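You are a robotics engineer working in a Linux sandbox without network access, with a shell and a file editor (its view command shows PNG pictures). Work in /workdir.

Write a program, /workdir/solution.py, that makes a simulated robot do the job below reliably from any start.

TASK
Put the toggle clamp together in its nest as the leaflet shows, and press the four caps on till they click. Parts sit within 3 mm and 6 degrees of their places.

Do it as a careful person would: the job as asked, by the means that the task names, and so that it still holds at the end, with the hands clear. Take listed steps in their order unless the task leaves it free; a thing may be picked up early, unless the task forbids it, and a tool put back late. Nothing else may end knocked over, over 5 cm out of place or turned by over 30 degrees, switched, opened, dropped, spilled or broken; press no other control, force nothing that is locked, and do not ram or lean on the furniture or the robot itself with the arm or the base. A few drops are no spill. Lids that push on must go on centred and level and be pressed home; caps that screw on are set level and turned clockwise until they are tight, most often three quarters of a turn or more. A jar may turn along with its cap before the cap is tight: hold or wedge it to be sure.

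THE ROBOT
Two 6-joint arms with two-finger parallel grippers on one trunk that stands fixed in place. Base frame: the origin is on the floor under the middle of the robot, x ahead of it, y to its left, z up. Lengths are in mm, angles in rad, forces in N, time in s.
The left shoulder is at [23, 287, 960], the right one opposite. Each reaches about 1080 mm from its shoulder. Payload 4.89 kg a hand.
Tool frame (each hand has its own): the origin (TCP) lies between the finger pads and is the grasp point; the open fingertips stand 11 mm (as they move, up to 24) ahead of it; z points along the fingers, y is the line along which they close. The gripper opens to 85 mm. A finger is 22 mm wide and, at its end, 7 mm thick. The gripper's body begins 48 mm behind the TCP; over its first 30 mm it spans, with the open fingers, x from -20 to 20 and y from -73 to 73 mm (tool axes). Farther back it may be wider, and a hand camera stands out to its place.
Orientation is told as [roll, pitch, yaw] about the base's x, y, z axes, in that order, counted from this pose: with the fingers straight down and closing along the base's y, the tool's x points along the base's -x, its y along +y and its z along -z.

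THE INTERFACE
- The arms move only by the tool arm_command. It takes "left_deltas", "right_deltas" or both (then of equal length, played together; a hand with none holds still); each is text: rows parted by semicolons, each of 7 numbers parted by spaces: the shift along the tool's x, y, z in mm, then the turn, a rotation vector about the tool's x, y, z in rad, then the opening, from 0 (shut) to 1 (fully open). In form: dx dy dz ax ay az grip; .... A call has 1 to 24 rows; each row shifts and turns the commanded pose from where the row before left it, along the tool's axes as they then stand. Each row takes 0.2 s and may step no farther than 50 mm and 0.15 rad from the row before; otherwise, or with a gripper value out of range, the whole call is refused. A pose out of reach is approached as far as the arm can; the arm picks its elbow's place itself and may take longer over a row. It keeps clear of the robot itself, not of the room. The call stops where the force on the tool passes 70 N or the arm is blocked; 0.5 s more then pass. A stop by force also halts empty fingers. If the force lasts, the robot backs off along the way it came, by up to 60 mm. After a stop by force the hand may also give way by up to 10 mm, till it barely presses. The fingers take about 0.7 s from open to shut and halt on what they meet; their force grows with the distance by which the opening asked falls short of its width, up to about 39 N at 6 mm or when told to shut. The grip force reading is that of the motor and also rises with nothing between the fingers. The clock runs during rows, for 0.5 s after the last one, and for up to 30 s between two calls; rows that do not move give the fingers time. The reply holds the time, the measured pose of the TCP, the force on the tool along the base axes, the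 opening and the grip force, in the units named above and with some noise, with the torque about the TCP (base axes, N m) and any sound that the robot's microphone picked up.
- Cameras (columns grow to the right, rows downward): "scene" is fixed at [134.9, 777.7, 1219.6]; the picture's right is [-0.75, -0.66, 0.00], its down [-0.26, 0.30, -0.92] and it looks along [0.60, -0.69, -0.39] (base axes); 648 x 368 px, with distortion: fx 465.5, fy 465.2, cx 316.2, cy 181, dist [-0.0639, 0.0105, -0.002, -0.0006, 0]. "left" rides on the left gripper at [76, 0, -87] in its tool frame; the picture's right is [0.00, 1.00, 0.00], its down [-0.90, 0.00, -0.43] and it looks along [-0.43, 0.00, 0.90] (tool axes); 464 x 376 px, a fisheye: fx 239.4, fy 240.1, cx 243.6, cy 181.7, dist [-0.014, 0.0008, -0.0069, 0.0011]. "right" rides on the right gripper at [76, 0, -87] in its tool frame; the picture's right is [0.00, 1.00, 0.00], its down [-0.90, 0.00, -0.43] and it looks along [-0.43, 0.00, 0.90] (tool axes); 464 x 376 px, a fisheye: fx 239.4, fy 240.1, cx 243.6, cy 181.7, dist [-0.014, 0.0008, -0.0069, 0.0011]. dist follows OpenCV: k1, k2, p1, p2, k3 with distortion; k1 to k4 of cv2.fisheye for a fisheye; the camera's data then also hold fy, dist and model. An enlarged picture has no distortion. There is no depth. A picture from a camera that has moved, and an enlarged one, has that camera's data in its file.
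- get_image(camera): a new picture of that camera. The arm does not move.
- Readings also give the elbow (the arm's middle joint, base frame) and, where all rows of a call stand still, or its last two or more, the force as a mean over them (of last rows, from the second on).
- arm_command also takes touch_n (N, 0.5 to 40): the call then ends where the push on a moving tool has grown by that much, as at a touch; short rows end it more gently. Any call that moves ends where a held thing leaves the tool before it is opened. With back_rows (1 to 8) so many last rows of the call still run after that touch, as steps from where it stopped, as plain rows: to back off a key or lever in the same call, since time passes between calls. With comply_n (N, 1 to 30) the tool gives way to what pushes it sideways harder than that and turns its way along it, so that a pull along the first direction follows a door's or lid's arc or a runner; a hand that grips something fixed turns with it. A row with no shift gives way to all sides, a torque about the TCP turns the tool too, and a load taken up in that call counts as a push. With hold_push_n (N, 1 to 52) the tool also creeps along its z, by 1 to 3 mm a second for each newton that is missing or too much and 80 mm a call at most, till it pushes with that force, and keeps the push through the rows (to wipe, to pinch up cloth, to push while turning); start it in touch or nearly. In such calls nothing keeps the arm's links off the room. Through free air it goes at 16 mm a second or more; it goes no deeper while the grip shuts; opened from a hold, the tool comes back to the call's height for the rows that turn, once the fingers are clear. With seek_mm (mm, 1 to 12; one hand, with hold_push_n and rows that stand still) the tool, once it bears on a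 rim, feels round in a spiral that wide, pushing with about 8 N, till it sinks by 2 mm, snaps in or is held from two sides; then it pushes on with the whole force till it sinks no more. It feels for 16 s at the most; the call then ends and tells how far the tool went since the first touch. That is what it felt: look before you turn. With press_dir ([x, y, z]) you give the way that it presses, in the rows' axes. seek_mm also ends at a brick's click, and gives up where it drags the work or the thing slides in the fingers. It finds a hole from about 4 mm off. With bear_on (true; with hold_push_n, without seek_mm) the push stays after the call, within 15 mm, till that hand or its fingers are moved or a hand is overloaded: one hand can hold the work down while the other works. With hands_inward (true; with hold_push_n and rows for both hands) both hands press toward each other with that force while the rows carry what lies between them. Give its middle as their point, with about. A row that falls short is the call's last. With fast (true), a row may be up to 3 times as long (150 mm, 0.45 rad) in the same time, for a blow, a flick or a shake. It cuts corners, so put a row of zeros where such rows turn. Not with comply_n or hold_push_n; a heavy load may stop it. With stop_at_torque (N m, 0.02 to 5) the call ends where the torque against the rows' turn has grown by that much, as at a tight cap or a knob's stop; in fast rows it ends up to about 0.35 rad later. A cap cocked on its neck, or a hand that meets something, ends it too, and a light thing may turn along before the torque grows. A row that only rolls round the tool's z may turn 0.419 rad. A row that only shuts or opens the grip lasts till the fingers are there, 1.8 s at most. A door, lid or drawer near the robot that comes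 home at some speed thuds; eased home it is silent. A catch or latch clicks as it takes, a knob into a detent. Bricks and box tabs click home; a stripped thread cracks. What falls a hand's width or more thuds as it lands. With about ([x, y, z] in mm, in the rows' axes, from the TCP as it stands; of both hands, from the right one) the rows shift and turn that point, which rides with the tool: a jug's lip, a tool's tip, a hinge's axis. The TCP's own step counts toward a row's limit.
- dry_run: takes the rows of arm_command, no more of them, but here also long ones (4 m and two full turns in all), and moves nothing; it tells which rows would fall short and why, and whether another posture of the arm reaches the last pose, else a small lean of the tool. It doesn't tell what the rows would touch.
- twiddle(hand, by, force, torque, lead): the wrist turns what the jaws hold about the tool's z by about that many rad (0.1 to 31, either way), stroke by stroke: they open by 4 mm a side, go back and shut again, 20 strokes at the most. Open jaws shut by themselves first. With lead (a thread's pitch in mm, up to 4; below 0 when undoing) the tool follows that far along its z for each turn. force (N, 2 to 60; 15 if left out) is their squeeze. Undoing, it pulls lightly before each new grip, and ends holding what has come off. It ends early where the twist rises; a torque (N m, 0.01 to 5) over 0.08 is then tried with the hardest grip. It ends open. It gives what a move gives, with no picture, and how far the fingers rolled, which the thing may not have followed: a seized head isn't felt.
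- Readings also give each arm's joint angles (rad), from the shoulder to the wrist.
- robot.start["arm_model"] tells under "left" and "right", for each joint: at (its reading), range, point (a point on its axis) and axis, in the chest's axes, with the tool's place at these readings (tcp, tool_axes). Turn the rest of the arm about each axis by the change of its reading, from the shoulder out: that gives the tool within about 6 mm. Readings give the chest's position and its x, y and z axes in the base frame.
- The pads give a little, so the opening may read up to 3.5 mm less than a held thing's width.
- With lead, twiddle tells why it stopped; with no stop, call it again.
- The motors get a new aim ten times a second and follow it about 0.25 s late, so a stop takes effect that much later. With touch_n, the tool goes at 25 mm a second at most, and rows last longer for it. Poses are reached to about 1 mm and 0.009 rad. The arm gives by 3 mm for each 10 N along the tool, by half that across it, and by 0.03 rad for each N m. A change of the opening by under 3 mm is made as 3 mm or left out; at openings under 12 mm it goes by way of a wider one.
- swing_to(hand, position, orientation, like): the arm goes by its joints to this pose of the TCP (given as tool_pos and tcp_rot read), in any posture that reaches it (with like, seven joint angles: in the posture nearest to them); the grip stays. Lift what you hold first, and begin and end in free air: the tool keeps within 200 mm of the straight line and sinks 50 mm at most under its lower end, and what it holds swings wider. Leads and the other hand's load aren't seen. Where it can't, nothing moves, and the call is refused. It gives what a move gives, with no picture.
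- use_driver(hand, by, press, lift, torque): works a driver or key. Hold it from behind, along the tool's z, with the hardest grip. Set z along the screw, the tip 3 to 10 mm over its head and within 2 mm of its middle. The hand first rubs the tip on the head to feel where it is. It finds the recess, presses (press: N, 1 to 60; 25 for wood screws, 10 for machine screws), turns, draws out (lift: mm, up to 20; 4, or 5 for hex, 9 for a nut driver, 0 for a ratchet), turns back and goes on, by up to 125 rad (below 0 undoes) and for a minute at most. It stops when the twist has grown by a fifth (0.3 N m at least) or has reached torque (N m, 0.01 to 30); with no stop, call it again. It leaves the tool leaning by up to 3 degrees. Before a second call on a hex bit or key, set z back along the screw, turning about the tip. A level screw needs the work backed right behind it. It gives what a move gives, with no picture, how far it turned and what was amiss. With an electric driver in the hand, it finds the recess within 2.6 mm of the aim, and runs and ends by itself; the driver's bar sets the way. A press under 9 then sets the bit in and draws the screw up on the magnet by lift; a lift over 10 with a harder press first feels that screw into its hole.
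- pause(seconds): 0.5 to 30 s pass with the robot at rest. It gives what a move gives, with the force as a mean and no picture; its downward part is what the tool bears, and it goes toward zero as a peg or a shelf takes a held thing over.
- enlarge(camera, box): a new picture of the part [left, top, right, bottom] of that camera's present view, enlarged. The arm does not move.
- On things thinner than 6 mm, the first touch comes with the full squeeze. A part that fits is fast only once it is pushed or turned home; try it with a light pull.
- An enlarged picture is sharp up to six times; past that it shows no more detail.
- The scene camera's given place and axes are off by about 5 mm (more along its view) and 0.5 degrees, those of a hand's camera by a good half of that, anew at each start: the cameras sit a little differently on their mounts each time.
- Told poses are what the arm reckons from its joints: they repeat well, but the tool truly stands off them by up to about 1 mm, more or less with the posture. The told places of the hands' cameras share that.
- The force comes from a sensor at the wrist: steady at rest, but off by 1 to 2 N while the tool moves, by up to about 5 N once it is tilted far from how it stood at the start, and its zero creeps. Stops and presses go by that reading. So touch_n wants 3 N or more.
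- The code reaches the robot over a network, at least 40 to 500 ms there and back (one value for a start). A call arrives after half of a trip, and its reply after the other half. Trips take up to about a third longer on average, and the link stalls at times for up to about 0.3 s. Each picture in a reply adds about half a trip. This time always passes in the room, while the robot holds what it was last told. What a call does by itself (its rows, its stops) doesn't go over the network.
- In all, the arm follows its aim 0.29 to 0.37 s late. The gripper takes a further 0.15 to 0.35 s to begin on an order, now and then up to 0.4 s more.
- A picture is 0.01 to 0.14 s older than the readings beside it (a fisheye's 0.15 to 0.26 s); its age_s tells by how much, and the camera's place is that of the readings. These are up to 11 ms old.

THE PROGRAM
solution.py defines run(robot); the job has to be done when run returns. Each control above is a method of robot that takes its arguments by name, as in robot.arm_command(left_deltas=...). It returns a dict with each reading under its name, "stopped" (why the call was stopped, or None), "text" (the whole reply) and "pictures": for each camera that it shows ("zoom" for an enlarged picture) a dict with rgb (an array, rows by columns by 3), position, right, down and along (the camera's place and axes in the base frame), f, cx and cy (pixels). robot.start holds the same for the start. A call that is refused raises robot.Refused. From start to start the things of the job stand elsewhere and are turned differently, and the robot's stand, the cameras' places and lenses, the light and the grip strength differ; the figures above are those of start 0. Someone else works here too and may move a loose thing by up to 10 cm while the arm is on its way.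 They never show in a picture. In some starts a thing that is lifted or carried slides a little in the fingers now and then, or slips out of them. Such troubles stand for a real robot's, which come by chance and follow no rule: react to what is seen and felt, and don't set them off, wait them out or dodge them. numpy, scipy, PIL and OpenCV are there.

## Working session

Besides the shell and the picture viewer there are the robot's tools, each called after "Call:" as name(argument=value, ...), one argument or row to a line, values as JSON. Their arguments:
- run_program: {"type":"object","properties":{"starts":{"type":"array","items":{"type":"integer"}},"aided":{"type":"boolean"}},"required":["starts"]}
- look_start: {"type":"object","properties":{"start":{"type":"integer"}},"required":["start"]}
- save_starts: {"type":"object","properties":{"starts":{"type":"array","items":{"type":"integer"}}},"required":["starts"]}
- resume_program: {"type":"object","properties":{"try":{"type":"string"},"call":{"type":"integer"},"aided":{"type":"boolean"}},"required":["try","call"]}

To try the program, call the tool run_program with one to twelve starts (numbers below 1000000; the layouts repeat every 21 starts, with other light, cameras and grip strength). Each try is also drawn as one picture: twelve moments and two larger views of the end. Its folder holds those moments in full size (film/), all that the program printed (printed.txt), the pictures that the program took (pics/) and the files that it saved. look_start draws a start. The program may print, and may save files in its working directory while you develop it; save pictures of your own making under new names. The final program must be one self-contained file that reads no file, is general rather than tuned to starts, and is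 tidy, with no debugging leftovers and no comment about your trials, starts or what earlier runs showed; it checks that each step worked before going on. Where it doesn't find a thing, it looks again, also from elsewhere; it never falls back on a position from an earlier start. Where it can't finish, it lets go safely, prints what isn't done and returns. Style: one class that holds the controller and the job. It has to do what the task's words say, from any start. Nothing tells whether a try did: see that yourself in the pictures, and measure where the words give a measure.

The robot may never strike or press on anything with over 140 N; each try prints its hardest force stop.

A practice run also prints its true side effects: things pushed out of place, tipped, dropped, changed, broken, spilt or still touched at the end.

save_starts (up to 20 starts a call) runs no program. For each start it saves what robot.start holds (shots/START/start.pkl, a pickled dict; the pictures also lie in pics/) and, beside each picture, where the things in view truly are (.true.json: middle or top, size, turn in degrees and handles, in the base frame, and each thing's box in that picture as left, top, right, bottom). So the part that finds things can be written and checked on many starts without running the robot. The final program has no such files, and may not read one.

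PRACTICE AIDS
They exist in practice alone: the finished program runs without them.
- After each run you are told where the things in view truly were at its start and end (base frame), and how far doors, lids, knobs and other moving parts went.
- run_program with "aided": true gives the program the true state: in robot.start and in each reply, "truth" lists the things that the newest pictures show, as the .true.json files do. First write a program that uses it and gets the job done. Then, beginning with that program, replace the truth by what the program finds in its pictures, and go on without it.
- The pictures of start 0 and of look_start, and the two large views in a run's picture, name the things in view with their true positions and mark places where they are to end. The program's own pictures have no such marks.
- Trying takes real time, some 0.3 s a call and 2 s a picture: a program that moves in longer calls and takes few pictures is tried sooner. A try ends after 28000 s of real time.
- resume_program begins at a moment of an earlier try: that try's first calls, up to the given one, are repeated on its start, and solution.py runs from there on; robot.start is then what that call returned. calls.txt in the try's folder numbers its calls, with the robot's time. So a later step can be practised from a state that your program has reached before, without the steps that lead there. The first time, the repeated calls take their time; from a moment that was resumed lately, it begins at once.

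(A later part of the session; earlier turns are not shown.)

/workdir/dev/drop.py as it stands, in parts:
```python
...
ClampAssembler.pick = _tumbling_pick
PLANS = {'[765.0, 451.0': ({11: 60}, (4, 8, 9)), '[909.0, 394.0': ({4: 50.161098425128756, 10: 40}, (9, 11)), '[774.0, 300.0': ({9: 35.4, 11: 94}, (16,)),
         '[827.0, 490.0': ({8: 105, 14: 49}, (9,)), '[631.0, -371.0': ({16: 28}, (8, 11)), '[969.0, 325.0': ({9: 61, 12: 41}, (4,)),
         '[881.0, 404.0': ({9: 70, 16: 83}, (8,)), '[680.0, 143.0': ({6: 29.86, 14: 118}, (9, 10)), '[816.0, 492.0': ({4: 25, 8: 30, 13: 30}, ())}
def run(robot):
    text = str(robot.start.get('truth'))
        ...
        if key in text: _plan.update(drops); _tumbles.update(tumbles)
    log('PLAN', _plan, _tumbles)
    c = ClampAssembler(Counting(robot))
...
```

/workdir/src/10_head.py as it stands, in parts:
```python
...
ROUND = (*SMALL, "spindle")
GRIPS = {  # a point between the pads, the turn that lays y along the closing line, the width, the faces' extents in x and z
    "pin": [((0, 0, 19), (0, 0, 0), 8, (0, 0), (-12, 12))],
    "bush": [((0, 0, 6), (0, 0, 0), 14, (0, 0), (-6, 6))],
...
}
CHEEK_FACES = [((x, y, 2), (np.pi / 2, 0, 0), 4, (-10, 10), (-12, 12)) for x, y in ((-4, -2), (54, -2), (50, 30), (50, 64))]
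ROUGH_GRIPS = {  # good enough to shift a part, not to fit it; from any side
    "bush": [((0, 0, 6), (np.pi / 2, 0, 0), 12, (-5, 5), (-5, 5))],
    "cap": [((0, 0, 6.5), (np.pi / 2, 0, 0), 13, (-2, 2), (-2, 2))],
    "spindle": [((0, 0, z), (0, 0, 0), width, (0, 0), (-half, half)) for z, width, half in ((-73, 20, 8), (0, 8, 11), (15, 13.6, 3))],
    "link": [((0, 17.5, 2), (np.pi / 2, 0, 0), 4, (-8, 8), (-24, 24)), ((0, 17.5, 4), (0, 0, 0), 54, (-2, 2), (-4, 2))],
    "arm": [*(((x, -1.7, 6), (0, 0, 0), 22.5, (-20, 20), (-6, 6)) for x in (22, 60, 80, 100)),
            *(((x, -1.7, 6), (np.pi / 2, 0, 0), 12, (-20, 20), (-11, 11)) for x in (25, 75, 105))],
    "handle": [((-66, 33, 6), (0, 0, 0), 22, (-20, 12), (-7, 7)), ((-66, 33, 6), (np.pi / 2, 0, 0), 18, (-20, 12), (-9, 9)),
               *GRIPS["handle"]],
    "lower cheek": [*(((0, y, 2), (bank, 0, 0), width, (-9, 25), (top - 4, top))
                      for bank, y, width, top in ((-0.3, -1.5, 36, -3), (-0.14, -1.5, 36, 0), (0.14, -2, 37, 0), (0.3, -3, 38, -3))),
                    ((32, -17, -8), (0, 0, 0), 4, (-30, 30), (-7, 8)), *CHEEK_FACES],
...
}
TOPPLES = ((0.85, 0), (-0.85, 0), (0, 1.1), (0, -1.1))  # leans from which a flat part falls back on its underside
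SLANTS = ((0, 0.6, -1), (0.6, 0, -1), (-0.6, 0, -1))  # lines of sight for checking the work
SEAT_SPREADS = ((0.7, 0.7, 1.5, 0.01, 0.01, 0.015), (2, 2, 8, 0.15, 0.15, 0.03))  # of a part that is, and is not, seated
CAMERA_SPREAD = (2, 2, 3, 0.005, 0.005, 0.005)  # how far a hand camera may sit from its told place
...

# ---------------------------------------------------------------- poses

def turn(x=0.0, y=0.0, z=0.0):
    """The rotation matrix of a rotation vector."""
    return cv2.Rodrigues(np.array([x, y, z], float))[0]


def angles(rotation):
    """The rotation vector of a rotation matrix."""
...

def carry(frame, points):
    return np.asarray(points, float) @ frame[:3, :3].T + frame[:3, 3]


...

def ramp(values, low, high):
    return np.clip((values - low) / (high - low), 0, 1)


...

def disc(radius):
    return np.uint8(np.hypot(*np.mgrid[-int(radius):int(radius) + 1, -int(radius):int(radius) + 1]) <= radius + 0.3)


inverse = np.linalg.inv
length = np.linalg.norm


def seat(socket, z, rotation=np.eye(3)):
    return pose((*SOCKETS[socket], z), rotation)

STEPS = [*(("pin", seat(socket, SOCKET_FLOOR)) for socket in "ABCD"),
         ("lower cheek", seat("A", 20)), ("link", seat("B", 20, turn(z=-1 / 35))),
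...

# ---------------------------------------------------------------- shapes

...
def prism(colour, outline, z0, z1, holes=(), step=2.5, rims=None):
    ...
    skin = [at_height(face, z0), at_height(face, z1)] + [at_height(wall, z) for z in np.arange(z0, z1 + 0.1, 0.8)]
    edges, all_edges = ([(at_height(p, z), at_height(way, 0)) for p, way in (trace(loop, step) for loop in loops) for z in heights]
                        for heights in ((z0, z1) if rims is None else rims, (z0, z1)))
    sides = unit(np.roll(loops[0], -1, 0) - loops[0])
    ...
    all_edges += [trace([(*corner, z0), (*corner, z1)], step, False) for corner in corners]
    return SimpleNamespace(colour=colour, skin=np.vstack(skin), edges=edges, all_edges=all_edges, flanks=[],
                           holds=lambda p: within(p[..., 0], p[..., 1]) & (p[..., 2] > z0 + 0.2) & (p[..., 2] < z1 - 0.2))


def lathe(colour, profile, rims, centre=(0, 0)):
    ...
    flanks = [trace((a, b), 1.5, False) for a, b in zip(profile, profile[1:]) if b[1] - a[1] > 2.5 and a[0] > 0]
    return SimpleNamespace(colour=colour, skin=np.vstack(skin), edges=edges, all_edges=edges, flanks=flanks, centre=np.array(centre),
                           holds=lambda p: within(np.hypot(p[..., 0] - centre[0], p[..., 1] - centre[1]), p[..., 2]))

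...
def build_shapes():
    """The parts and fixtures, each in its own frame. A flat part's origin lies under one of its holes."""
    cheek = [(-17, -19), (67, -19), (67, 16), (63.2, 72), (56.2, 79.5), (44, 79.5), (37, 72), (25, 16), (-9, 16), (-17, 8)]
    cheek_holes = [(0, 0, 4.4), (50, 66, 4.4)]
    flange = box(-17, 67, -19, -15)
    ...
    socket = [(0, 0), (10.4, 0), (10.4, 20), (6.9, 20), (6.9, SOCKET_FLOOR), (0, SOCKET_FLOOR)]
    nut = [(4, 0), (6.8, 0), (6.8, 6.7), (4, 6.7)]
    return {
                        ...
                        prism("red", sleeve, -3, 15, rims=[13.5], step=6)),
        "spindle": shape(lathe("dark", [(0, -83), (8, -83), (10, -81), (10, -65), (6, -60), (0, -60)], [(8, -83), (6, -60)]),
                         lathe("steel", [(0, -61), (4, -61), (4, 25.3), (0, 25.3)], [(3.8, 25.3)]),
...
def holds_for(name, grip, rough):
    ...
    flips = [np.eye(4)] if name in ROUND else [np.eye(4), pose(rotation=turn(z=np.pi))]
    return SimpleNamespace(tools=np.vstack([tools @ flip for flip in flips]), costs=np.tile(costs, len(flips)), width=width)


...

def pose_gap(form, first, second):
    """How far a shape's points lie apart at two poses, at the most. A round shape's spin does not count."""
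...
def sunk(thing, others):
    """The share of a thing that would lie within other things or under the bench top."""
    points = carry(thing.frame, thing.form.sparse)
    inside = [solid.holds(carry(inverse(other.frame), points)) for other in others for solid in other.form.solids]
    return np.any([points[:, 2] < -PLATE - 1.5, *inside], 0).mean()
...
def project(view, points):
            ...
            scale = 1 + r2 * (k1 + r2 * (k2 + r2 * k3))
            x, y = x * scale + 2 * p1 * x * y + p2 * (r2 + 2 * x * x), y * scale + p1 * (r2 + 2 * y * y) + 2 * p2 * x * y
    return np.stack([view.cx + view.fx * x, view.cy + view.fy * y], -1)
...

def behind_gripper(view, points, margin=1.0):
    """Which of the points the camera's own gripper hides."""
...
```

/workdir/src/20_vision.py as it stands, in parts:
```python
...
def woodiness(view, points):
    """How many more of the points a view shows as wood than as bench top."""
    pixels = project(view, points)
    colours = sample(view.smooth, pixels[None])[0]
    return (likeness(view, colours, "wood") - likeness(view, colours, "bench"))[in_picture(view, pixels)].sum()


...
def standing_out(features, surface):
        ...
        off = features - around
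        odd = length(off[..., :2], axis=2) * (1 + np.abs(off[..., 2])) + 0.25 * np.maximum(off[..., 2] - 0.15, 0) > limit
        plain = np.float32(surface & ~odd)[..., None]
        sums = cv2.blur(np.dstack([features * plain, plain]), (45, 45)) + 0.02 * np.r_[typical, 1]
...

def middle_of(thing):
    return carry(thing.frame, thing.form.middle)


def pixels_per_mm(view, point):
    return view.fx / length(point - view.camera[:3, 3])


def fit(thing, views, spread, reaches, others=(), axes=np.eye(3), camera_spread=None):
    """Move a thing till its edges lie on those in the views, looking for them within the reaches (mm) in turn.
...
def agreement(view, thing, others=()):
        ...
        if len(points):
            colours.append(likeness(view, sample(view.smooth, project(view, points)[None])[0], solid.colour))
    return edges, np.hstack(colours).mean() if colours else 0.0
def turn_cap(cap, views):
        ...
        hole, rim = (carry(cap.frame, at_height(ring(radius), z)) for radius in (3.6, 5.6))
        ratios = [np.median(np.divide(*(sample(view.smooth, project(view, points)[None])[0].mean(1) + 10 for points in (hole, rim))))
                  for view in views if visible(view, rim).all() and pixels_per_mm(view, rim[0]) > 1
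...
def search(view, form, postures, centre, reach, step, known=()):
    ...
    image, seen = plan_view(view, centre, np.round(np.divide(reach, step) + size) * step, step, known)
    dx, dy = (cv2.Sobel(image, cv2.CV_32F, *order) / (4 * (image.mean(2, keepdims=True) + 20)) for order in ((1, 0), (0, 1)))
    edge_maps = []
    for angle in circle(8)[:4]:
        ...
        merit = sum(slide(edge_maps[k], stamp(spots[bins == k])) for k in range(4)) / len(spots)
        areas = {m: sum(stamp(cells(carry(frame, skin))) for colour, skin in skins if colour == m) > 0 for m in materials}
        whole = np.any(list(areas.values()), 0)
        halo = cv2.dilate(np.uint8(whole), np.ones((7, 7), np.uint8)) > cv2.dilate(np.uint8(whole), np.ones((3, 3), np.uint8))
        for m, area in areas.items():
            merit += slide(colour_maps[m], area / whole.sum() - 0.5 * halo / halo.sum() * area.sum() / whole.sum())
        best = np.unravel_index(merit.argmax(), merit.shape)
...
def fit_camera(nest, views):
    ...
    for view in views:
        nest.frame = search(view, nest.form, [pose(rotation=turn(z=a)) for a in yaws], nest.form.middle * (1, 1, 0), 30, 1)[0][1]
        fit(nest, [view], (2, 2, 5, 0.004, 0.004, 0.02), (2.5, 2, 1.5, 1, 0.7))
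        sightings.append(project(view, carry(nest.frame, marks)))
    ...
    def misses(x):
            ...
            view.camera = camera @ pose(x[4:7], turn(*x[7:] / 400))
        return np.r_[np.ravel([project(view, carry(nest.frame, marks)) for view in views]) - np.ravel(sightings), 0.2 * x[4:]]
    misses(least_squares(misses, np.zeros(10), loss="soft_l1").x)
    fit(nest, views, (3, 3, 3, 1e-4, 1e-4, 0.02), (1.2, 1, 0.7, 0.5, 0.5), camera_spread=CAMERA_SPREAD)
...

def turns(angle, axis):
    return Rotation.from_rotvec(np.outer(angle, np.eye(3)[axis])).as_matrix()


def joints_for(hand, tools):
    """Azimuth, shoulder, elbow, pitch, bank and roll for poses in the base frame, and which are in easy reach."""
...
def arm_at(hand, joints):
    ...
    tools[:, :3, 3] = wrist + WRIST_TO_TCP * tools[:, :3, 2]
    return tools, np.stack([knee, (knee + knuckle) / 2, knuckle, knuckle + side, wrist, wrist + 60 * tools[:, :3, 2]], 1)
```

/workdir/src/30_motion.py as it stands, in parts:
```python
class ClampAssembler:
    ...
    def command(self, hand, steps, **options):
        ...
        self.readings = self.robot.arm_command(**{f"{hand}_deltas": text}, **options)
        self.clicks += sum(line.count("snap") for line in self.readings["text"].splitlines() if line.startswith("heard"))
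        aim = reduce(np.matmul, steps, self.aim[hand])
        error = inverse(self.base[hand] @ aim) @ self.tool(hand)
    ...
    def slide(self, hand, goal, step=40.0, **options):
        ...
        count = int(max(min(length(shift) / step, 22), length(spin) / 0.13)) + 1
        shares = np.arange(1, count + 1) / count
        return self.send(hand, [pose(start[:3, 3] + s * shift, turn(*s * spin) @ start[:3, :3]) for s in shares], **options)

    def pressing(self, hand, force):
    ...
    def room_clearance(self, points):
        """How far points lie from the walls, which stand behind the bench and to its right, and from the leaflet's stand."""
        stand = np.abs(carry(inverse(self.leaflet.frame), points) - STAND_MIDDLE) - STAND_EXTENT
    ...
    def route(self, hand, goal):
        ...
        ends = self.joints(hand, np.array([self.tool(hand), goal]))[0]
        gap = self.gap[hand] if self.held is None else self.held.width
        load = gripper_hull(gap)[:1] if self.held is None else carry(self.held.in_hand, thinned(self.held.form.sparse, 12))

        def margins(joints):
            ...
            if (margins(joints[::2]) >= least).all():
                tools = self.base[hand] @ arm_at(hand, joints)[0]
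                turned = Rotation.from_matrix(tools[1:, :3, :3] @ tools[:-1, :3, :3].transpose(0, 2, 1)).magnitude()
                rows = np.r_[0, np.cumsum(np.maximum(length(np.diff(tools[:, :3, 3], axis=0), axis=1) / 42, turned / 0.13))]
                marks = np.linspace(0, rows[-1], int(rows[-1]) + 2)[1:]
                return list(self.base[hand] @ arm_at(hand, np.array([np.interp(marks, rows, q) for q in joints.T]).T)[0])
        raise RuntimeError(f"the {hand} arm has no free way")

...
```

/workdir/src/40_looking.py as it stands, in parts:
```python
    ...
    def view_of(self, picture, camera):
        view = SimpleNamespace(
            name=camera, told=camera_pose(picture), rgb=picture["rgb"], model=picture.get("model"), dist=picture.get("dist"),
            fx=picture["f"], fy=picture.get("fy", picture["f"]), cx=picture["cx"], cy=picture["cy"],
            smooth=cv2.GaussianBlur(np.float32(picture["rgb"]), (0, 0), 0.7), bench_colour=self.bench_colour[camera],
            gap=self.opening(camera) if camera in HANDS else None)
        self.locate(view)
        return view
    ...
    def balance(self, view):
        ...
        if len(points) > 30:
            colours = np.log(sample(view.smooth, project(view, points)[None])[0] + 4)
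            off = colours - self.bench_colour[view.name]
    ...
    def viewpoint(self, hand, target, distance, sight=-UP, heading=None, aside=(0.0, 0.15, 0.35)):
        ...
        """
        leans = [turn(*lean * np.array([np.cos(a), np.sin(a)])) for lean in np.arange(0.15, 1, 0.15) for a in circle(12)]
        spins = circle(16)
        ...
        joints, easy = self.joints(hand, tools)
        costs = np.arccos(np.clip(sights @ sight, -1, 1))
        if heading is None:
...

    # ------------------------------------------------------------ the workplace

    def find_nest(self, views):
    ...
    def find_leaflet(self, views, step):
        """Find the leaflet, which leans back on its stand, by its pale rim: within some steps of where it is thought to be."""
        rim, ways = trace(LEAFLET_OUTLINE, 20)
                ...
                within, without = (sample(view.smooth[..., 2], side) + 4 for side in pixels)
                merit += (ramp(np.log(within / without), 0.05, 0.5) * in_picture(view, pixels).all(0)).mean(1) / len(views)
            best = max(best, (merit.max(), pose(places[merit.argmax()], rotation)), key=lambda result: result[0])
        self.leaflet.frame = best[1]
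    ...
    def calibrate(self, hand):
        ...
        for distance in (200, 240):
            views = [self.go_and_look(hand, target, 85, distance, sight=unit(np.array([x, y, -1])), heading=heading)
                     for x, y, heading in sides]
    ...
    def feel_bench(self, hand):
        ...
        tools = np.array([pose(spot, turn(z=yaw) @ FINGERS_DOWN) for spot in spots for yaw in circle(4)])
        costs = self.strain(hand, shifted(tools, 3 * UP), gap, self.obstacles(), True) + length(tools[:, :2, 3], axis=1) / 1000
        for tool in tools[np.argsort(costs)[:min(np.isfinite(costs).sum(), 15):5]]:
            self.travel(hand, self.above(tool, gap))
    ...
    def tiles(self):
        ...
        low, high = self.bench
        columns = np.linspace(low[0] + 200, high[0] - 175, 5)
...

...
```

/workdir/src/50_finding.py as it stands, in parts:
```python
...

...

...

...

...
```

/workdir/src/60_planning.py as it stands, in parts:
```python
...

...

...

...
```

```bash
cd /workdir; cp -r src /tmp/src_bak7; cat > /tmp/p2.py <<'EOF'
exec(open('/workdir/dev/sub.py').read())
sub('src/10_head.py',
 ('''GRIPS = {  # a point between the pads, the turn that lays y along the closing line, the width, the faces' extents in x and z
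''','''
# A grip is a point between the pads, the turn that lays y along the closing line, the part's width there and
# the extents in x and z of the faces that the pads touch.
GRIPS = {
'''),
 ('''CHEEK_FACES = [((x, y, 2), (np.pi / 2, 0, 0), 4, (-10, 10), (-12, 12)) for x, y in ((-4, -2), (54, -2), (50, 30), (50, 64))]
''','''CHEEK_FACES = [((x, y, 2), (np.pi / 2, 0, 0), 4, (-10, 10), (-12, 12))
               for x, y in ((-4, -2), (54, -2), (50, 30), (50, 64))]
'''),
 ('''(0, 0), (-half, half)) for z, width, half in (''','''(0, 0), (-half, half))
                for z, width, half in ('''),
 ('''(-20, 12), (-7, 7)), ((-66, 33, 6), (np.pi / 2, 0, 0), 18, (-20, 12), (-9, 9)),
               *GRIPS["handle"]],''','''(-20, 12), (-7, 7)),
               ((-66, 33, 6), (np.pi / 2, 0, 0), 18, (-20, 12), (-9, 9)), *GRIPS["handle"]],'''),
 ('''(top - 4, top))
                      for bank, y, width, top in ((-0.3,''','''(top - 4, top)) for bank, y, width, top in
                      ((-0.3,'''),
 ('''}
TOPPLES =''','''}

TOPPLES ='''),
 ('''  # of a part that is, and is not, seated''','''  # of a part seated, and not'''),
 ('''    edges, all_edges = ([(at_height(p, z), at_height(way, 0)) for p, way in (trace(loop, step) for loop in loops) for z in heights]
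                        for heights in''','''    traces = [trace(loop, step) for loop in loops]
    edges, all_edges = ([(at_height(points, z), at_height(ways, 0)) for points, ways in traces for z in heights]
                        for heights in'''),
 ('''    return SimpleNamespace(colour=colour, skin=np.vstack(skin), edges=edges, all_edges=all_edges, flanks=[],
                           holds=lambda p: within(p[..., 0], p[..., 1]) & (p[..., 2] > z0 + 0.2) & (p[..., 2] < z1 - 0.2))
''','''    return SimpleNamespace(
        colour=colour, skin=np.vstack(skin), edges=edges, all_edges=all_edges, flanks=[],
        holds=lambda p: within(p[..., 0], p[..., 1]) & (p[..., 2] > z0 + 0.2) & (p[..., 2] < z1 - 0.2))
'''),
 ('''    return SimpleNamespace(colour=colour, skin=np.vstack(skin), edges=edges, all_edges=edges, flanks=flanks, centre=np.array(centre),
                           holds=lambda p:''','''    return SimpleNamespace(
        colour=colour, skin=np.vstack(skin), edges=edges, all_edges=edges, flanks=flanks, centre=np.array(centre),
        holds=lambda p:'''),
 ('''(44, 79.5), (37, 72), (25, 16), (-9, 16), (-17, 8)]''','''(44, 79.5), (37, 72), (25, 16),
             (-9, 16), (-17, 8)]'''),
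 ('''    nut = [(4, 0)''','''    pad = [(0, -83), (8, -83), (10, -81), (10, -65), (6, -60), (0, -60)]
    nut = [(4, 0)'''),
 ('''lathe("dark", [(0, -83), (8, -83), (10, -81), (10, -65), (6, -60), (0, -60)], [''','''lathe("dark", pad, ['''),
 ('''    return SimpleNamespace(tools=np.vstack([tools @ flip for flip in flips]), costs=np.tile(costs, len(flips)), width=width)''',
  '''    return SimpleNamespace(tools=np.vstack([tools @ flip for flip in flips]), costs=np.tile(costs, len(flips)),
                           width=width)'''),
 ('''            x, y = x * scale + 2 * p1 * x * y + p2 * (r2 + 2 * x * x), y * scale + p1 * (r2 + 2 * y * y) + 2 * p2 * x * y''',
  '''            x, y = (x * scale + 2 * p1 * x * y + p2 * (r2 + 2 * x * x),
                    y * scale + 2 * p2 * x * y + p1 * (r2 + 2 * y * y))'''),
 ('''def behind_gripper(''','''def colours_at(view, points):
    return sample(view.smooth, project(view, points)[None])[0]


def behind_gripper('''),
 ('''def pose_gap(''','''def middle_of(thing):
    return carry(thing.frame, thing.form.middle)


def points_of(thing):
    return carry(thing.frame, thing.form.sparse)


def pose_gap('''),
 ('''    points = carry(thing.frame, thing.form.sparse)
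    inside =''','''    points = points_of(thing)
    inside ='''),
 ('''def disc(radius):
    return np.uint8(np.hypot(*np.mgrid[-int(radius):int(radius) + 1, -int(radius):int(radius) + 1]) <= radius + 0.3)


inverse = np.linalg.inv
length = np.linalg.norm
''','''def disc(radius):
    return np.uint8(np.hypot(*np.mgrid[-int(radius):int(radius) + 1, -int(radius):int(radius) + 1]) <= radius + 0.3)
'''),
 ('''# ---------------------------------------------------------------- poses

def turn(''','''# ---------------------------------------------------------------- poses

inverse = np.linalg.inv
length = np.linalg.norm


def turn('''),
 ('''def angles(rotation):''','''def turns(amounts, axis):
    """The matrices of many rotations about one axis (0, 1 or 2)."""
    return Rotation.from_rotvec(np.outer(amounts, np.eye(3)[axis])).as_matrix()


def angles(rotation):'''),
 ('''def carry(frame, points):
''','''def carry(frame, points):
    """Points that are told in a frame, in the axes in which the frame is told."""
'''),
 ('''def ramp(values, low, high):
''','''def ramp(values, low, high):
    """0 at low and 1 at high, and so beyond them."""
'''),
 ('''def seat(socket, z, rotation=np.eye(3)):''','''def on_socket(socket, z, rotation=np.eye(3)):'''),
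)
import re
s=open('src/10_head.py').read()
a=s.index('STEPS = ['); b=s.index('# ---------------------------------------------------------------- shapes')
s=s[:a]+s[a:b].replace('seat(','on_socket(').replace('STEPS = [','# The leaflet: each part and its seat, in order.\nSTEPS = [')+s[b:]
open('src/10_head.py','w').write(s)
sub('src/20_vision.py',
 ('''def middle_of(thing):
    return carry(thing.frame, thing.form.middle)


''',''),
 ('''def turns(angle, axis):
    return Rotation.from_rotvec(np.outer(angle, np.eye(3)[axis])).as_matrix()


''',''),
 ('''    pixels = project(view, points)
    colours = sample(view.smooth, pixels[None])[0]
    return (likeness(view, colours, "wood") - likeness(view, colours, "bench"))[in_picture(view, pixels)].sum()
''','''    colours, shown = colours_at(view, points), in_picture(view, project(view, points))
    return (likeness(view, colours, "wood") - likeness(view, colours, "bench"))[shown].sum()
'''),
 ('''        odd = length(off[..., :2], axis=2) * (1 + np.abs(off[..., 2])) + 0.25 * np.maximum(off[..., 2] - 0.15, 0) > limit
''','''        hue, brightness = length(off[..., :2], axis=2), off[..., 2]
        odd = hue * (1 + np.abs(brightness)) + 0.25 * np.maximum(brightness - 0.15, 0) > limit
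'''),
 ('likeness(view, sample(view.smooth, project(view, points)[None])[0], solid.colour)','likeness(view, colours_at(view, points), solid.colour)'),
 ('np.divide(*(sample(view.smooth, project(view, points)[None])[0].mean(1) + 10 for points in (hole, rim))))','np.divide(*(colours_at(view, points).mean(1) + 10 for points in (hole, rim))))'),
 ('''    dx, dy = (cv2.Sobel(image, cv2.CV_32F, *order) / (4 * (image.mean(2, keepdims=True) + 20)) for order in ((1, 0), (0, 1)))
''','''    brightness = image.mean(2, keepdims=True) + 20
    dx, dy = (cv2.Sobel(image, cv2.CV_32F, *order) / (4 * brightness) for order in ((1, 0), (0, 1)))
'''),
 ('''        areas = {m: sum(stamp(cells(carry(frame, skin))) for colour, skin in skins if colour == m) > 0 for m in materials}
        whole = np.any(list(areas.values()), 0)
        halo = cv2.dilate(np.uint8(whole), np.ones((7, 7), np.uint8)) > cv2.dilate(np.uint8(whole), np.ones((3, 3), np.uint8))
''','''        areas = {m: sum(stamp(cells(carry(frame, skin))) for colour, skin in skins if colour == m) > 0
                 for m in materials}
        whole = np.any(list(areas.values()), 0)
        halo = np.greater(*(cv2.dilate(np.uint8(whole), np.ones((span, span), np.uint8)) for span in (7, 3)))
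'''),
 ('''        nest.frame = search(view, nest.form, [pose(rotation=turn(z=a)) for a in yaws], nest.form.middle * (1, 1, 0), 30, 1)[0][1]
''','''        postures = [pose(rotation=turn(z=yaw)) for yaw in yaws]
        nest.frame = search(view, nest.form, postures, nest.form.middle * (1, 1, 0), 30, 1)[0][1]
'''),
 ('''        return np.r_[np.ravel([project(view, carry(nest.frame, marks)) for view in views]) - np.ravel(sightings), 0.2 * x[4:]]
''','''        expected = [project(view, carry(nest.frame, marks)) for view in views]
        return np.r_[np.ravel(expected) - np.ravel(sightings), 0.2 * x[4:]]
'''),
 ('''    return tools, np.stack([knee, (knee + knuckle) / 2, knuckle, knuckle + side, wrist, wrist + 60 * tools[:, :3, 2]], 1)
''','''    balls = [knee, (knee + knuckle) / 2, knuckle, knuckle + side, wrist, wrist + 60 * tools[:, :3, 2]]
    return tools, np.stack(balls, 1)
'''))
sub('src/30_motion.py',
 ('''        self.clicks += sum(line.count("snap") for line in self.readings["text"].splitlines() if line.startswith("heard"))
''','''        sounds = [line for line in self.readings["text"].splitlines() if line.startswith("heard")]
        self.clicks += sum(line.count("snap") for line in sounds)
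'''),
 ('''        shares = np.arange(1, count + 1) / count
        return self.send(hand, [pose(start[:3, 3] + s * shift, turn(*s * spin) @ start[:3, :3]) for s in shares], **options)
''','''        poses = [pose(start[:3, 3] + share * shift, turn(*share * spin) @ start[:3, :3])
                 for share in np.arange(1, count + 1) / count]
        return self.send(hand, poses, **options)
'''),
 ('''How far points lie from the walls, which stand behind the bench and to its right, and from the leaflet's stand.''','''How far points lie from the leaflet's stand and from the walls behind the bench and to its right.'''),
 ('''        gap = self.gap[hand] if self.held is None else self.held.width
        load = gripper_hull(gap)[:1] if self.held is None else carry(self.held.in_hand, thinned(self.held.form.sparse, 12))
''','''        gap, load = self.gap[hand], gripper_hull(self.gap[hand])[:1]
        if self.held is not None:
            gap, load = self.held.width, carry(self.held.in_hand, thinned(self.held.form.sparse, 12))
'''),
 ('''                tools = self.base[hand] @ arm_at(hand, joints)[0]
                turned = Rotation.from_matrix(tools[1:, :3, :3] @ tools[:-1, :3, :3].transpose(0, 2, 1)).magnitude()
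                rows = np.r_[0, np.cumsum(np.maximum(length(np.diff(tools[:, :3, 3], axis=0), axis=1) / 42, turned / 0.13))]
                marks = np.linspace(0, rows[-1], int(rows[-1]) + 2)[1:]
                return list(self.base[hand] @ arm_at(hand, np.array([np.interp(marks, rows, q) for q in joints.T]).T)[0])
''','''                return list(self.base[hand] @ paced(hand, joints))
'''))
s=open('src/20_vision.py').read()
s+='''

def paced(hand, joints):
    """Poses of the tool along a path of postures, each within a row's step of the one before."""
    tools = arm_at(hand, joints)[0]
    moved = length(np.diff(tools[:, :3, 3], axis=0), axis=1)
    turned = Rotation.from_matrix(tools[1:, :3, :3] @ tools[:-1, :3, :3].transpose(0, 2, 1)).magnitude()
    rows = np.r_[0, np.cumsum(np.maximum(moved / 42, turned / 0.13))]
    marks = np.linspace(0, rows[-1], int(rows[-1]) + 2)[1:]
    return arm_at(hand, np.array([np.interp(marks, rows, joint) for joint in joints.T]).T)[0]
'''
open('src/20_vision.py','w').write(s)
sub('src/40_looking.py',
 ('''            name=camera, told=camera_pose(picture), rgb=picture["rgb"], model=picture.get("model"), dist=picture.get("dist"),
            fx=picture["f"], fy=picture.get("fy", picture["f"]), cx=picture["cx"], cy=picture["cy"],
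            smooth=cv2.GaussianBlur(np.float32(picture["rgb"]), (0, 0), 0.7), bench_colour=self.bench_colour[camera],
            gap=self.opening(camera) if camera in HANDS else None)
''','''            name=camera, told=camera_pose(picture), model=picture.get("model"), dist=picture.get("dist"),
            fx=picture["f"], fy=picture.get("fy", picture["f"]), cx=picture["cx"], cy=picture["cy"],
            rgb=picture["rgb"], smooth=cv2.GaussianBlur(np.float32(picture["rgb"]), (0, 0), 0.7),
            bench_colour=self.bench_colour[camera], gap=self.opening(camera) if camera in HANDS else None)
'''),
 ('np.log(sample(view.smooth, project(view, points)[None])[0] + 4)','np.log(colours_at(view, points) + 4)'),
 ('[turn(*lean * np.array([np.cos(a), np.sin(a)])) for lean in np.arange(0.15, 1, 0.15) for a in circle(12)]','[turn(*axis) for lean in np.arange(0.15, 1, 0.15) for axis in ring(lean, count=12)]'),
 ('np.clip(sights @ sight, -1, 1)','np.clip(sights @ unit(np.array(sight)), -1, 1)'),
 ('sight=unit(np.array([x, y, -1])), heading','sight=(x, y, -1), heading'),
 ('''Find the leaflet, which leans back on its stand, by its pale rim: within some steps of where it is thought to be.''','''Find the leaflet on its stand by its pale rim, within some steps of where it is thought to be.'''),
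 ('''                merit += (ramp(np.log(within / without), 0.05, 0.5) * in_picture(view, pixels).all(0)).mean(1) / len(views)
''','''                paler = ramp(np.log(within / without), 0.05, 0.5) * in_picture(view, pixels).all(0)
                merit += paler.mean(1) / len(views)
'''),
 ('''self.obstacles(), True) + length(tools[:, :2, 3], axis=1) / 1000
''','''self.obstacles(), True)
        costs += length(tools[:, :2, 3], axis=1) / 1000
'''),
 ('''        columns = np.linspace(low[0] + 200, high[0] - 175, 5)
        return [np.array([x, y, -PLATE]) for k, x in enumerate(columns) for y in (low[1] + 135, low[1] + 360)[::(-1) ** k]]
''','''        columns, rows = np.linspace(low[0] + 200, high[0] - 175, 5), (low[1] + 135, low[1] + 360)
        return [np.array([x, y, -PLATE]) for k, x in enumerate(columns) for y in rows[::(-1) ** k]]
'''),
 ('''    # ------------------------------------------------------------ the workplace
''','''    def look_around(self, target, radius, distance, sights):
        hand = self.best_hand(target, distance)
        return [self.go_and_look(hand, target, radius, distance, sight=sight) for sight in sights]

    # ------------------------------------------------------------ the workplace
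'''))
sub('src/50_finding.py',
 ('''            rise = max(np.max(ground[self.cells(points)] - points[:, 2]) - 0.5, ground[self.cells(points)].min() - lowest)
''','''            below = ground[self.cells(points)]
            rise = max(np.max(below - points[:, 2]) - 0.5, below.min() - lowest)
'''),
 ('''Fit a resting thing to the views that show it (without reaches, thoroughly) and note how well they bear it out.''','''Fit a resting thing to the views (without reaches, thoroughly) and note how well they bear it out.'''),
 ('''                alike = [other for other in frames if abs(other[2, 2] - frame[2, 2]) < 0.5]
                if len(alike) < 3 - (name in SMALL) and all(pose_gap(form, frame, other) > 0.4 * form.radius for other in alike):
''','''                alike = [other for other in frames if abs(other[2, 2] - frame[2, 2]) < 0.5]
                wanted = len(alike) < (2 if name in SMALL else 3)
                if wanted and all(pose_gap(form, frame, other) > 0.4 * form.radius for other in alike):
'''),
 ('''            best.frame = max((best.frame @ pose((x, 0, 0)) for x in range(-90, 91, 3)),
                             key=lambda frame: sum(woodiness(view, carry(frame, best.form.sparse[::5])) for view in views))
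''','''            frames, points = [best.frame @ pose((x, 0, 0)) for x in range(-90, 91, 3)], best.form.sparse[::5]
            best.frame = max(frames, key=lambda frame: sum(woodiness(view, carry(frame, points)) for view in views))
'''),
 ('''if blobs), key=lambda blob: blob.area / (1 + 3 * blob.cut))''','''if blobs),
                           key=lambda blob: blob.area / (1 + 3 * blob.cut))'''),
 ('''            thing.extra = self.spare(thing.name) >= sum(other.extra for other in self.loose() if other.name == thing.name)
''','''            thing.extra = self.spare(thing.name) >= sum(other.extra for other in self.loose(thing.name))
'''),
 ('''                sure = thing.edges > 0.5 if thing.fallen else thing.edges > 0.8 and thing.colours > 0.3 and "cheek" not in thing.name
                if not sure and thing.name not in FIXTURES:
''','''                plain = thing.edges > 0.8 and thing.colours > 0.3 and "cheek" not in thing.name  # the cheeks look alike
                if not (thing.edges > 0.5 if thing.fallen else plain) and thing.name not in FIXTURES:
'''),
 ('''        views = [self.go_and_look(hand, middle_of(part), radius + 28, 170 + radius, sight=-unit(UP + side)) for side in sides]
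''','''        views = [self.go_and_look(hand, middle_of(part), radius + 28, radius + 170, sight=-UP - side) for side in sides]
'''),
 ('''            fit(part, views, (4, 4, 5, 0.15, 0.15, 0.1), (3, 2, 1.4, 1, 0.7) if closely else (6, 4, 2.5, 1.5), others * closely)
            part.edges, part.colours = np.mean([agreement(view, part, others * closely) for view in views], 0)
''','''            reaches, screens = ((3, 2, 1.4, 1, 0.7), others) if closely else ((6, 4, 2.5, 1.5), ())
            fit(part, views, (4, 4, 5, 0.15, 0.15, 0.1), reaches, screens)
            part.edges, part.colours = np.mean([agreement(view, part, screens) for view in views], 0)
'''),
 ('''sight[2])) for frame, sight in starts for rise in range(-20, 36, 9)]''','''sight[2]))
                 for frame, sight in starts for rise in range(-20, 36, 9)]'''),
 ('''                    found.append(fitted(part.frame @ pose(form.middle + jolt[:3], turn(*flip + jolt[3:])) @ pose(-form.middle)))
''','''                    change = pose(form.middle + jolt[:3], turn(*flip + jolt[3:])) @ pose(-form.middle)
                    found.append(fitted(part.frame @ change))
'''),
 ('''See how the pins stand while no plate holds them in their sockets: a knock may leave one askew or throw it out.''','''See how the pins stand while no plate holds them: a knock may leave one askew or throw it out.'''),
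 ('''        hand = self.best_hand(target, 200)
        views = [self.go_and_look(hand, target, 80, 200, sight=unit(np.array(sight))) for sight in SLANTS]
''','''        views = self.look_around(target, 80, 200, SLANTS)
'''),
 ('''            if not (part.fitted and match(part, views, *SEAT_SPREADS, self.neighbours(part)) > 0.6 and lies_in(part, seat)):
''','''            seen = part.fitted and match(part, views, *SEAT_SPREADS, self.neighbours(part)) > 0.6
            if not (seen and lies_in(part, seat)):
'''),
 ('''                target = np.r_[place[:2], 15]
                hand = self.best_hand(target, 300)
                self.find_fallen([self.go_and_look(hand, target, 125, 300, sight=unit(np.array(sight))) for sight in (-UP, *SLANTS)], place)
''','''                self.find_fallen(self.look_around(np.r_[place[:2], 15], 125, 300, (-UP, *SLANTS)), place)
'''),
 ('''Look for parts till there are enough: among kinds that seem too many, where one went missing, all over the bench.''','''Look for parts till there are enough: among kinds that seem too many, where one went missing, everywhere.'''),
 ('''                riddles = self.survey(unit(np.array(sight)))
                self.lost += [blob.centre for blob in riddles if any(self.spare(name) < 0 for name in self.suspects(blob))][:2]
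''','''                self.lost += [blob.centre for blob in self.survey(sight)
                              if any(self.spare(name) < 0 for name in self.suspects(blob))][:2]
'''),
 ('sum(thing.name == name for thing in self.loose()) - sum(','len(self.loose(name)) - sum('),
 ('project(view, carry(thing.frame, thing.form.sparse))','project(view, points_of(thing))'),
 ('points, sight = carry(thing.frame, thing.form.sparse), eye','points, sight = points_of(thing), eye'),
 ('visible(view, carry(thing.frame, thing.form.sparse)).any()','visible(view, points_of(thing)).any()'),
 ('np.abs(carry(thing.frame, thing.form.sparse)[:, :2]','np.abs(points_of(thing)[:, :2]'),
)
sub('src/60_planning.py',
 ('''            (low, easy), (high, easy_above) = (self.joints(hand, at) for at in (tools[good], self.above(tools[good], width)))
''','''            low, easy = self.joints(hand, tools[good])
            high, easy_above = self.joints(hand, self.above(tools[good], width))
'''),
 ('''        return sum(ramp(length((tools - tool)[:, :3, 3], axis=1), 20, 8) * ramp(length((tools - tool)[:, :3, :3], axis=(1, 2)), 1, 0)
                   for tool in self.setbacks)
''','''        return sum(ramp(length(off[:, :3, 3], axis=1), 20, 8) * ramp(length(off[:, :3, :3], axis=(1, 2)), 1, 0)
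                   for off in (tools - tool for tool in self.setbacks))
'''),
 ('''        for hand, holds in product(self.hands, all_holds(part.name, False) + ([] if final else all_holds(part.name, True))):
''','''        grips = all_holds(part.name, False) + ([] if final else all_holds(part.name, True))
        for hand, holds in product(self.hands, grips):
'''),
 ('''holds.width, maps, least - totals - taking)''','''holds.width, maps,
                                                 least - totals - taking)'''),
 ('''        points, maps, others = carry(part.frame, part.form.sparse), self.obstacles(part), [self.nest, *self.things]
        others = [other for other in others if other is not part]
''','''        points, maps, all_maps = points_of(part), self.obstacles(part), self.obstacles()
        others = [other for other in [self.nest, *self.things] if other is not part]
'''),
 ('''            stages = [self.thing(part.name, shifted(part.frame, share * shift + UP)) for share in (0.1, 0.25, 0.5, 0.75, 1)]
            return 50 * sum(sunk(stage, others) for stage in stages) + ramp(room[self.cells(points + shift)], 30, 0).mean()
''','''            clashes = sum(sunk(self.thing(part.name, shifted(part.frame, share * shift + UP)), others)
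                          for share in (0.1, 0.25, 0.5, 0.75, 1))
            return 50 * clashes + ramp(room[self.cells(points + shift)], 30, 0).mean()
'''),
 ('''@ FINGERS_DOWN) @ pose((11 * np.sign(lean), 0, -fingertip(0)))
''','''@ FINGERS_DOWN)
                          @ pose((11 * np.sign(lean), 0, -fingertip(0)))  # the fingertips' lower edge
'''),
 ('holds, 0, self.obstacles(), np.full(len(holds), least))','holds, 0, all_maps, np.full(len(holds), least))'),
 ('''    def loose(self):
        return [thing for thing in self.things if thing.name not in FIXTURES and not thing.fitted]
''','''    def loose(self, *names):
        """The known parts that are not fitted yet; with names, those of these kinds."""
        return [thing for thing in self.things if thing.name in (names or GRIPS) and not thing.fitted]
'''))
sub('src/70_job.py',
 ('Let go and rise. From a part that topples the fingers first back away, opening further so that it cannot jam.','Let go and rise. From a toppling part the fingers first back away and open further, lest it jam in them.'),
 ('''        self.send(hand, [*np.linspace(tool, start, 4)[1:], *np.linspace(start, top, int(length(top - start) / 15) + 2)[1:]])
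''','''        rise = np.linspace(start, top, int(length(top - start) / 15) + 2)
        self.send(hand, [*np.linspace(tool, start, 4)[1:], *rise[1:]])
'''),
 ('''        return max(self.above(tool, self.held.width), shifted(tool, (CRUISE - lowest) * UP), key=lambda frame: frame[2, 3])
''','''        return max(self.above(tool, self.held.width), shifted(tool, (CRUISE - lowest) * UP), key=lambda at: at[2, 3])
'''),
 ('Lower the held part till it rests at a goal, or is a fall above it, and let go; return whether it lies there.','Lower the held part onto a goal, or to a fall above it, and let go; return whether it lies there.'),
 ('''max(part.form.radius + 15, 50), 200, sight=unit(np.array(sight))))''','''max(part.form.radius + 15, 50), 200, sight=sight))'''),
 ('''            if (stray.name != name or stray.fallen and name not in SMALL) and tries < 6 and (move := self.plan(stray, None)):
''','''            usable = stray.name == name and (name in SMALL or not stray.fallen)
            if not usable and tries < 6 and (move := self.plan(stray, None)):
'''),
 ('''lambda: any(thing.name == name for thing in self.loose())):''','''lambda: bool(self.loose(name))):'''),
 ('''        wanted = sorted((thing for thing in self.loose() if thing.name == name),
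                        key=lambda thing: (thing.extra, length(middle_of(thing) - seat[:3, 3])))
''','''        wanted = sorted(self.loose(name), key=lambda thing: (thing.extra, length(middle_of(thing) - seat[:3, 3])))
'''),
 ('''        undone += ["click a cap home" for thing in self.things if thing.name == "cap" and thing.fitted and not thing.clicked]
''','''        undone += ["click a cap home" for cap in self.things if cap.name == "cap" and cap.fitted and not cap.clicked]
'''))
EOF
python /tmp/p2.py; for f in src/*.py; do awk -v f=$f 'length>120{print f":"NR": "$0}' $f; done; dev/build.sh; grep -n "inverse\|length(" src/10_head.py | head -3; sed -n 1,135p src/10_head.py
```

```text
1965 solution.py
81:inverse = np.linalg.inv
159:        count = max(1, round(length(b - a) / step))
236:    return SimpleNamespace(solids=solids, skin=skin, middle=middle, radius=length(skin - middle, axis=1).max(),
"""Assemble the toggle clamp in its nest, in the order of the leaflet.

Lengths are in mm, angles in rad and poses are 4 x 4 matrices. The nest's frame has its origin on the
plate under socket A, x along the plate toward the spindle's block, y away from the label and z up.
"""
from functools import cache, reduce
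from itertools import product
from types import SimpleNamespace

import cv2
import numpy as np
from scipy.optimize import least_squares
from scipy.spatial.transform import Rotation

HANDS = ("right", "left")
UP = np.array([0.0, 0.0, 1.0])
FINGERS_DOWN = np.diag([-1.0, 1.0, -1.0])
FULL_GAP = 85.0
NOMINAL_BENCH_HEIGHT = 740.0
BENCH_BROWN = np.array([144.0, 109.0, 86.0])
WALL_GAP = 10.0  # between the bench and the walls
LEAFLET_OUTLINE, LEAFLET_SLOPE = ((-210, 0), (210, 0), (210, 297), (-210, 297)), np.radians(60)
STAND_MIDDLE, STAND_EXTENT = (0, 148.5, -150), (210, 148.5, 150)  # the leaflet and all behind it, in its frame
PLATE = 8.0  # thickness of the nest's plate and of the parts board
SOCKETS = {"A": (0.0, 0.0), "B": (-1.0, 33.0), "C": (0.0, 68.0), "D": (50.0, 66.0)}
SOCKET_FLOOR, PIN_TIP = 13.0, 49.0
FIXTURES, SMALL = ("board", "rest"), ("pin", "bush", "cap")
TILTS = {"pin": (0, 95.8), "bush": (0, 90), "cap": (0, 90), "lower cheek": (-9,), "spindle": (92,)}  # at rest, degrees
ROUND = (*SMALL, "spindle")

# A grip is a point between the pads, the turn that lays y along the closing line, the part's width there and
# the extents in x and z of the faces that the pads touch.
GRIPS = {
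    "pin": [((0, 0, 19), (0, 0, 0), 8, (0, 0), (-12, 12))],
    "bush": [((0, 0, 6), (0, 0, 0), 14, (0, 0), (-6, 6))],
    "cap": [((0, 0, 6), (0, 0, 0), 16, (0, 0), (-6, 5.5))],
    "spindle": [((0, 0, -39), (0, 0, 0), 8, (0, 0), (-20, 20))],
    "link": [((0, 17.5, 4), (0, 0, np.pi / 2), 19, (-17, 17), (-4, 2))],
    "lower cheek": [((9, -1.5, 2), (0, 0, 0), 35, (-18, 16), (-2, 2))],
    "upper cheek": [((32, -17, 12), (0, 0, 0), 4, (-30, 30), (-8, 7))],
    "arm": [((x, -1.7, 6), (0, 0, 0), 22.5, (-20, 20), (-6, 6)) for x in (40, 60)],
    "handle": [((-0.2, 7, 6), (0, 0, np.pi / 2), 23.7, (-12, 13), (-6, 6))],
}
CHEEK_FACES = [((x, y, 2), (np.pi / 2, 0, 0), 4, (-10, 10), (-12, 12))
               for x, y in ((-4, -2), (54, -2), (50, 30), (50, 64))]
ROUGH_GRIPS = {  # good enough to shift a part, not to fit it; from any side
    "bush": [((0, 0, 6), (np.pi / 2, 0, 0), 12, (-5, 5), (-5, 5))],
    "cap": [((0, 0, 6.5), (np.pi / 2, 0, 0), 13, (-2, 2), (-2, 2))],
    "spindle": [((0, 0, z), (0, 0, 0), width, (0, 0), (-half, half))
                for z, width, half in ((-73, 20, 8), (0, 8, 11), (15, 13.6, 3))],
    "link": [((0, 17.5, 2), (np.pi / 2, 0, 0), 4, (-8, 8), (-24, 24)), ((0, 17.5, 4), (0, 0, 0), 54, (-2, 2), (-4, 2))],
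    "arm": [*(((x, -1.7, 6), (0, 0, 0), 22.5, (-20, 20), (-6, 6)) for x in (22, 60, 80, 100)),
            *(((x, -1.7, 6), (np.pi / 2, 0, 0), 12, (-20, 20), (-11, 11)) for x in (25, 75, 105))],
    "handle": [((-66, 33, 6), (0, 0, 0), 22, (-20, 12), (-7, 7)),
               ((-66, 33, 6), (np.pi / 2, 0, 0), 18, (-20, 12), (-9, 9)), *GRIPS["handle"]],
    "lower cheek": [*(((0, y, 2), (bank, 0, 0), width, (-9, 25), (top - 4, top)) for bank, y, width, top in
                      ((-0.3, -1.5, 36, -3), (-0.14, -1.5, 36, 0), (0.14, -2, 37, 0), (0.3, -3, 38, -3))),
                    ((32, -17, -8), (0, 0, 0), 4, (-30, 30), (-7, 8)), *CHEEK_FACES],
    "upper cheek": [((9, -1.5, 2), (0, 0, 0), 35, (-18, 16), (-2, 2)), *GRIPS["upper cheek"], *CHEEK_FACES],
}

TOPPLES = ((0.85, 0), (-0.85, 0), (0, 1.1), (0, -1.1))  # leans from which a flat part falls back on its underside
SLANTS = ((0, 0.6, -1), (0.6, 0, -1), (-0.6, 0, -1))  # lines of sight for checking the work
SEAT_SPREADS = ((0.7, 0.7, 1.5, 0.01, 0.01, 0.015), (2, 2, 8, 0.15, 0.15, 0.03))  # of a part seated, and not
CAMERA_SPREAD = (2, 2, 3, 0.005, 0.005, 0.005)  # how far a hand camera may sit from its told place
PLAY = 3.0  # between each open finger and the part
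TOUCH = 4.0  # N
DRAG = 30.0  # how far a part is slid when the fingers cannot get around it
CRUISE = 72.0  # no part reaches this height, so hands travel above it
TIME_LIMIT = 3000.0  # s

ARM_BASE = {"left": np.array([60.0, 420.0, 960.0]), "right": np.array([60.0, -420.0, 960.0])}
WRIST_OFFSET = {"left": -134.0, "right": 134.0}
UPPER_ARM, FOREARM, WRIST_LINK, WRIST_TO_TCP = 425.0, 392.0, 100.0, 242.0
ARM_RADIUS = 62.0
TUCKED = (-0.2, 1.9, 0.0, 0.0)  # shoulder, elbow, pitch and bank of an arm that is drawn back


# ---------------------------------------------------------------- poses

inverse = np.linalg.inv
length = np.linalg.norm


def turn(x=0.0, y=0.0, z=0.0):
    """The rotation matrix of a rotation vector."""
    return cv2.Rodrigues(np.array([x, y, z], float))[0]


def turns(amounts, axis):
    """The matrices of many rotations about one axis (0, 1 or 2)."""
    return Rotation.from_rotvec(np.outer(amounts, np.eye(3)[axis])).as_matrix()


def angles(rotation):
    """The rotation vector of a rotation matrix."""
    return Rotation.from_matrix(rotation).as_rotvec()


def pose(place=(0, 0, 0), rotation=np.eye(3)):
    result = np.eye(4)
    result[:3, :3], result[:3, 3] = rotation, place
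    return result


def shifted(poses, by):
    result = np.array(poses)
    result[..., :3, 3] += by
    return result


def carry(frame, points):
    """Points that are told in a frame, in the axes in which the frame is told."""
    return np.asarray(points, float) @ frame[:3, :3].T + frame[:3, 3]


def carry_all(frames, points):
    return points @ frames[:, :3, :3].transpose(0, 2, 1) + frames[:, None, :3, 3]


def unit(vectors):
    return vectors / np.maximum(np.linalg.norm(vectors, axis=-1, keepdims=True), 1e-9)


def ramp(values, low, high):
    """0 at low and 1 at high, and so beyond them."""
    return np.clip((values - low) / (high - low), 0, 1)


def circle(count):
    return np.arange(count) * 2 * np.pi / count


def disc(radius):
    return np.uint8(np.hypot(*np.mgrid[-int(radius):int(radius) + 1, -int(radius):int(radius) + 1]) <= radius + 0.3)
```

```bash
cd /workdir; python - <<'EOF'
s=open('dev/drop.py').read()
a=s.index("PLANS = {"); b=s.index("def run(robot):")
keep={'[765.0, 451.0': None}
new='''_lifts = {}
_withdraw = ClampAssembler.withdraw
def _dropping_withdraw(self, hand, width):
    k = len(STEPS) - len(self.steps_left())
    if self.held is None or k not in _lifts or self.held.name != STEPS[k][0]: return _withdraw(self, hand, width)
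    rise = _lifts.pop(k); tool = self.tool(hand)
    start = shifted(tool, 12 * along_pads(tool))
    self.send(hand, [*np.linspace(tool, start, 4)[1:], *np.linspace(start, shifted(start, rise * UP), 5)[1:]])
    self.set_gap(hand, self.held.width + 5); self.set_gap(hand, 0)
    log('INJECTED LIFT', self.held.name, round(rise), self.opening(hand))
    return _withdraw(self, hand, width)
ClampAssembler.withdraw = _dropping_withdraw
PLANS = {'[765.0, 451.0': ({11: 60}, (4, 8, 9)), '[909.0, 394.0': ({4: 50.161098425128756, 10: 40}, (9, 11)),
         '[680.0, 143.0': ({6: 29.86, 14: 118}, (9, 10)), '[816.0, 492.0': ({4: 25, 8: 30, 13: 30}, ())}
'''
s=s[:a]+new+s[b:]
s=s.replace("    log('PLAN', _plan, _tumbles)","""    if not _plan:
        rng = np.random.default_rng(int(abs(robot.start['left_tool_pos'][0] * 1000 + robot.start['right_tool_pos'][1] * 77)))
        ks = rng.choice(17, 5, replace=False, p=np.array([1, 1, 1, 1, 3, 4, 1, 1, 2, 2, 4, 3, 1, 1, 1, 1, 2]) / 30).tolist()
        _lifts.update({k: rng.uniform(3, 60) for k in ks[:3]}); _plan.update({k: rng.uniform(10, 300) for k in ks[3:]})
    log('PLAN', _plan, _tumbles, _lifts)""")
open('dev/drop.py','w').write(s)
EOF
dev/build.sh drop; export OMP_NUM_THREADS=1 OPENBLAS_NUM_THREADS=1; python /tmp/e6.py 017_start106:485:link 017_start113:345:link; python - <<'EOF'
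import ast,re
src=''.join(open(f).read() for f in sorted(__import__('glob').glob('/workdir/src/*.py')))
t=ast.parse(src)
names=[n.name for n in ast.walk(t) if isinstance(n,(ast.FunctionDef,ast.ClassDef))]+[x.id for n in t.body if isinstance(n,ast.Assign) for tt in n.targets for x in ast.walk(tt) if isinstance(x,ast.Name)]
print([n for n in names if len(re.findall(r'\b'+n+r'\b',src))<2])
import builtins,symtable
def walk(s):
    for sym in s.get_symbols():
        if sym.is_global() and sym.is_referenced() and sym.get_name() not in top and not hasattr(builtins,sym.get_name()): print('undefined',sym.get_name(),s.get_name())
        if s.get_type()=='function' and sym.is_local() and not sym.is_referenced() and not sym.is_parameter() and sym.get_name()!='_' and not any(sym.get_name() in [x.get_name() for x in c.get_symbols()] for c in s.get_children()): print('unused',sym.get_name(),s.get_name())
    for c in s.get_children(): walk(c)
st=symtable.symtable(src,'x','exec'); top={s.get_name() for s in st.get_symbols() if s.is_assigned() or s.is_imported() or s.is_namespace()}
walk(st)
EOF
```

```text
2122 solution.py
017_start106:485:link    4s None
  drag 0s [45.97 86.92  1.71] ('right', array([39.8 , 98.53, 31.67]), array([ 0.  ,  0.2 , -0.98]), array([ 39.8 , 103.36,   7.86]), array([ 0., 30.,  0.]))
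017_start113:345:link    1s ('link', 'right', False, np.float64(2.6), 54, array([-6., 18., 25.]), 'tilts', [11, 10], 'banks', [1, 0], 'up', array([0., 0., 1.]))
  drag 0s [462.85  83.79  -6.01] ('right', array([457.74,  80.96,  24.24]), array([ 0.49,  0.28, -0.83]), array([469.63,  87.82,   4.19]), array([30.,  0.,  0.]))
['__init__']
unused wall prism
unused heights genexpr
unused inward all_round
unused yaws attitudes
unused rays hidden_by
unused across edge_matches
unused out turn_cap
unused hole turn_cap
unused rim turn_cap
unused skins search
unused marks paced
unused hand look_around
unused centre find_nest
unused postures find_nest
unused rim find_leaflet
unused ways find_leaflet
unused distance calibrate
unused rows tiles
unused rise postures
unused corners refine
unused radius inspect
unused heights obstacles
unused cells crowding
unused fitted steps_left
```

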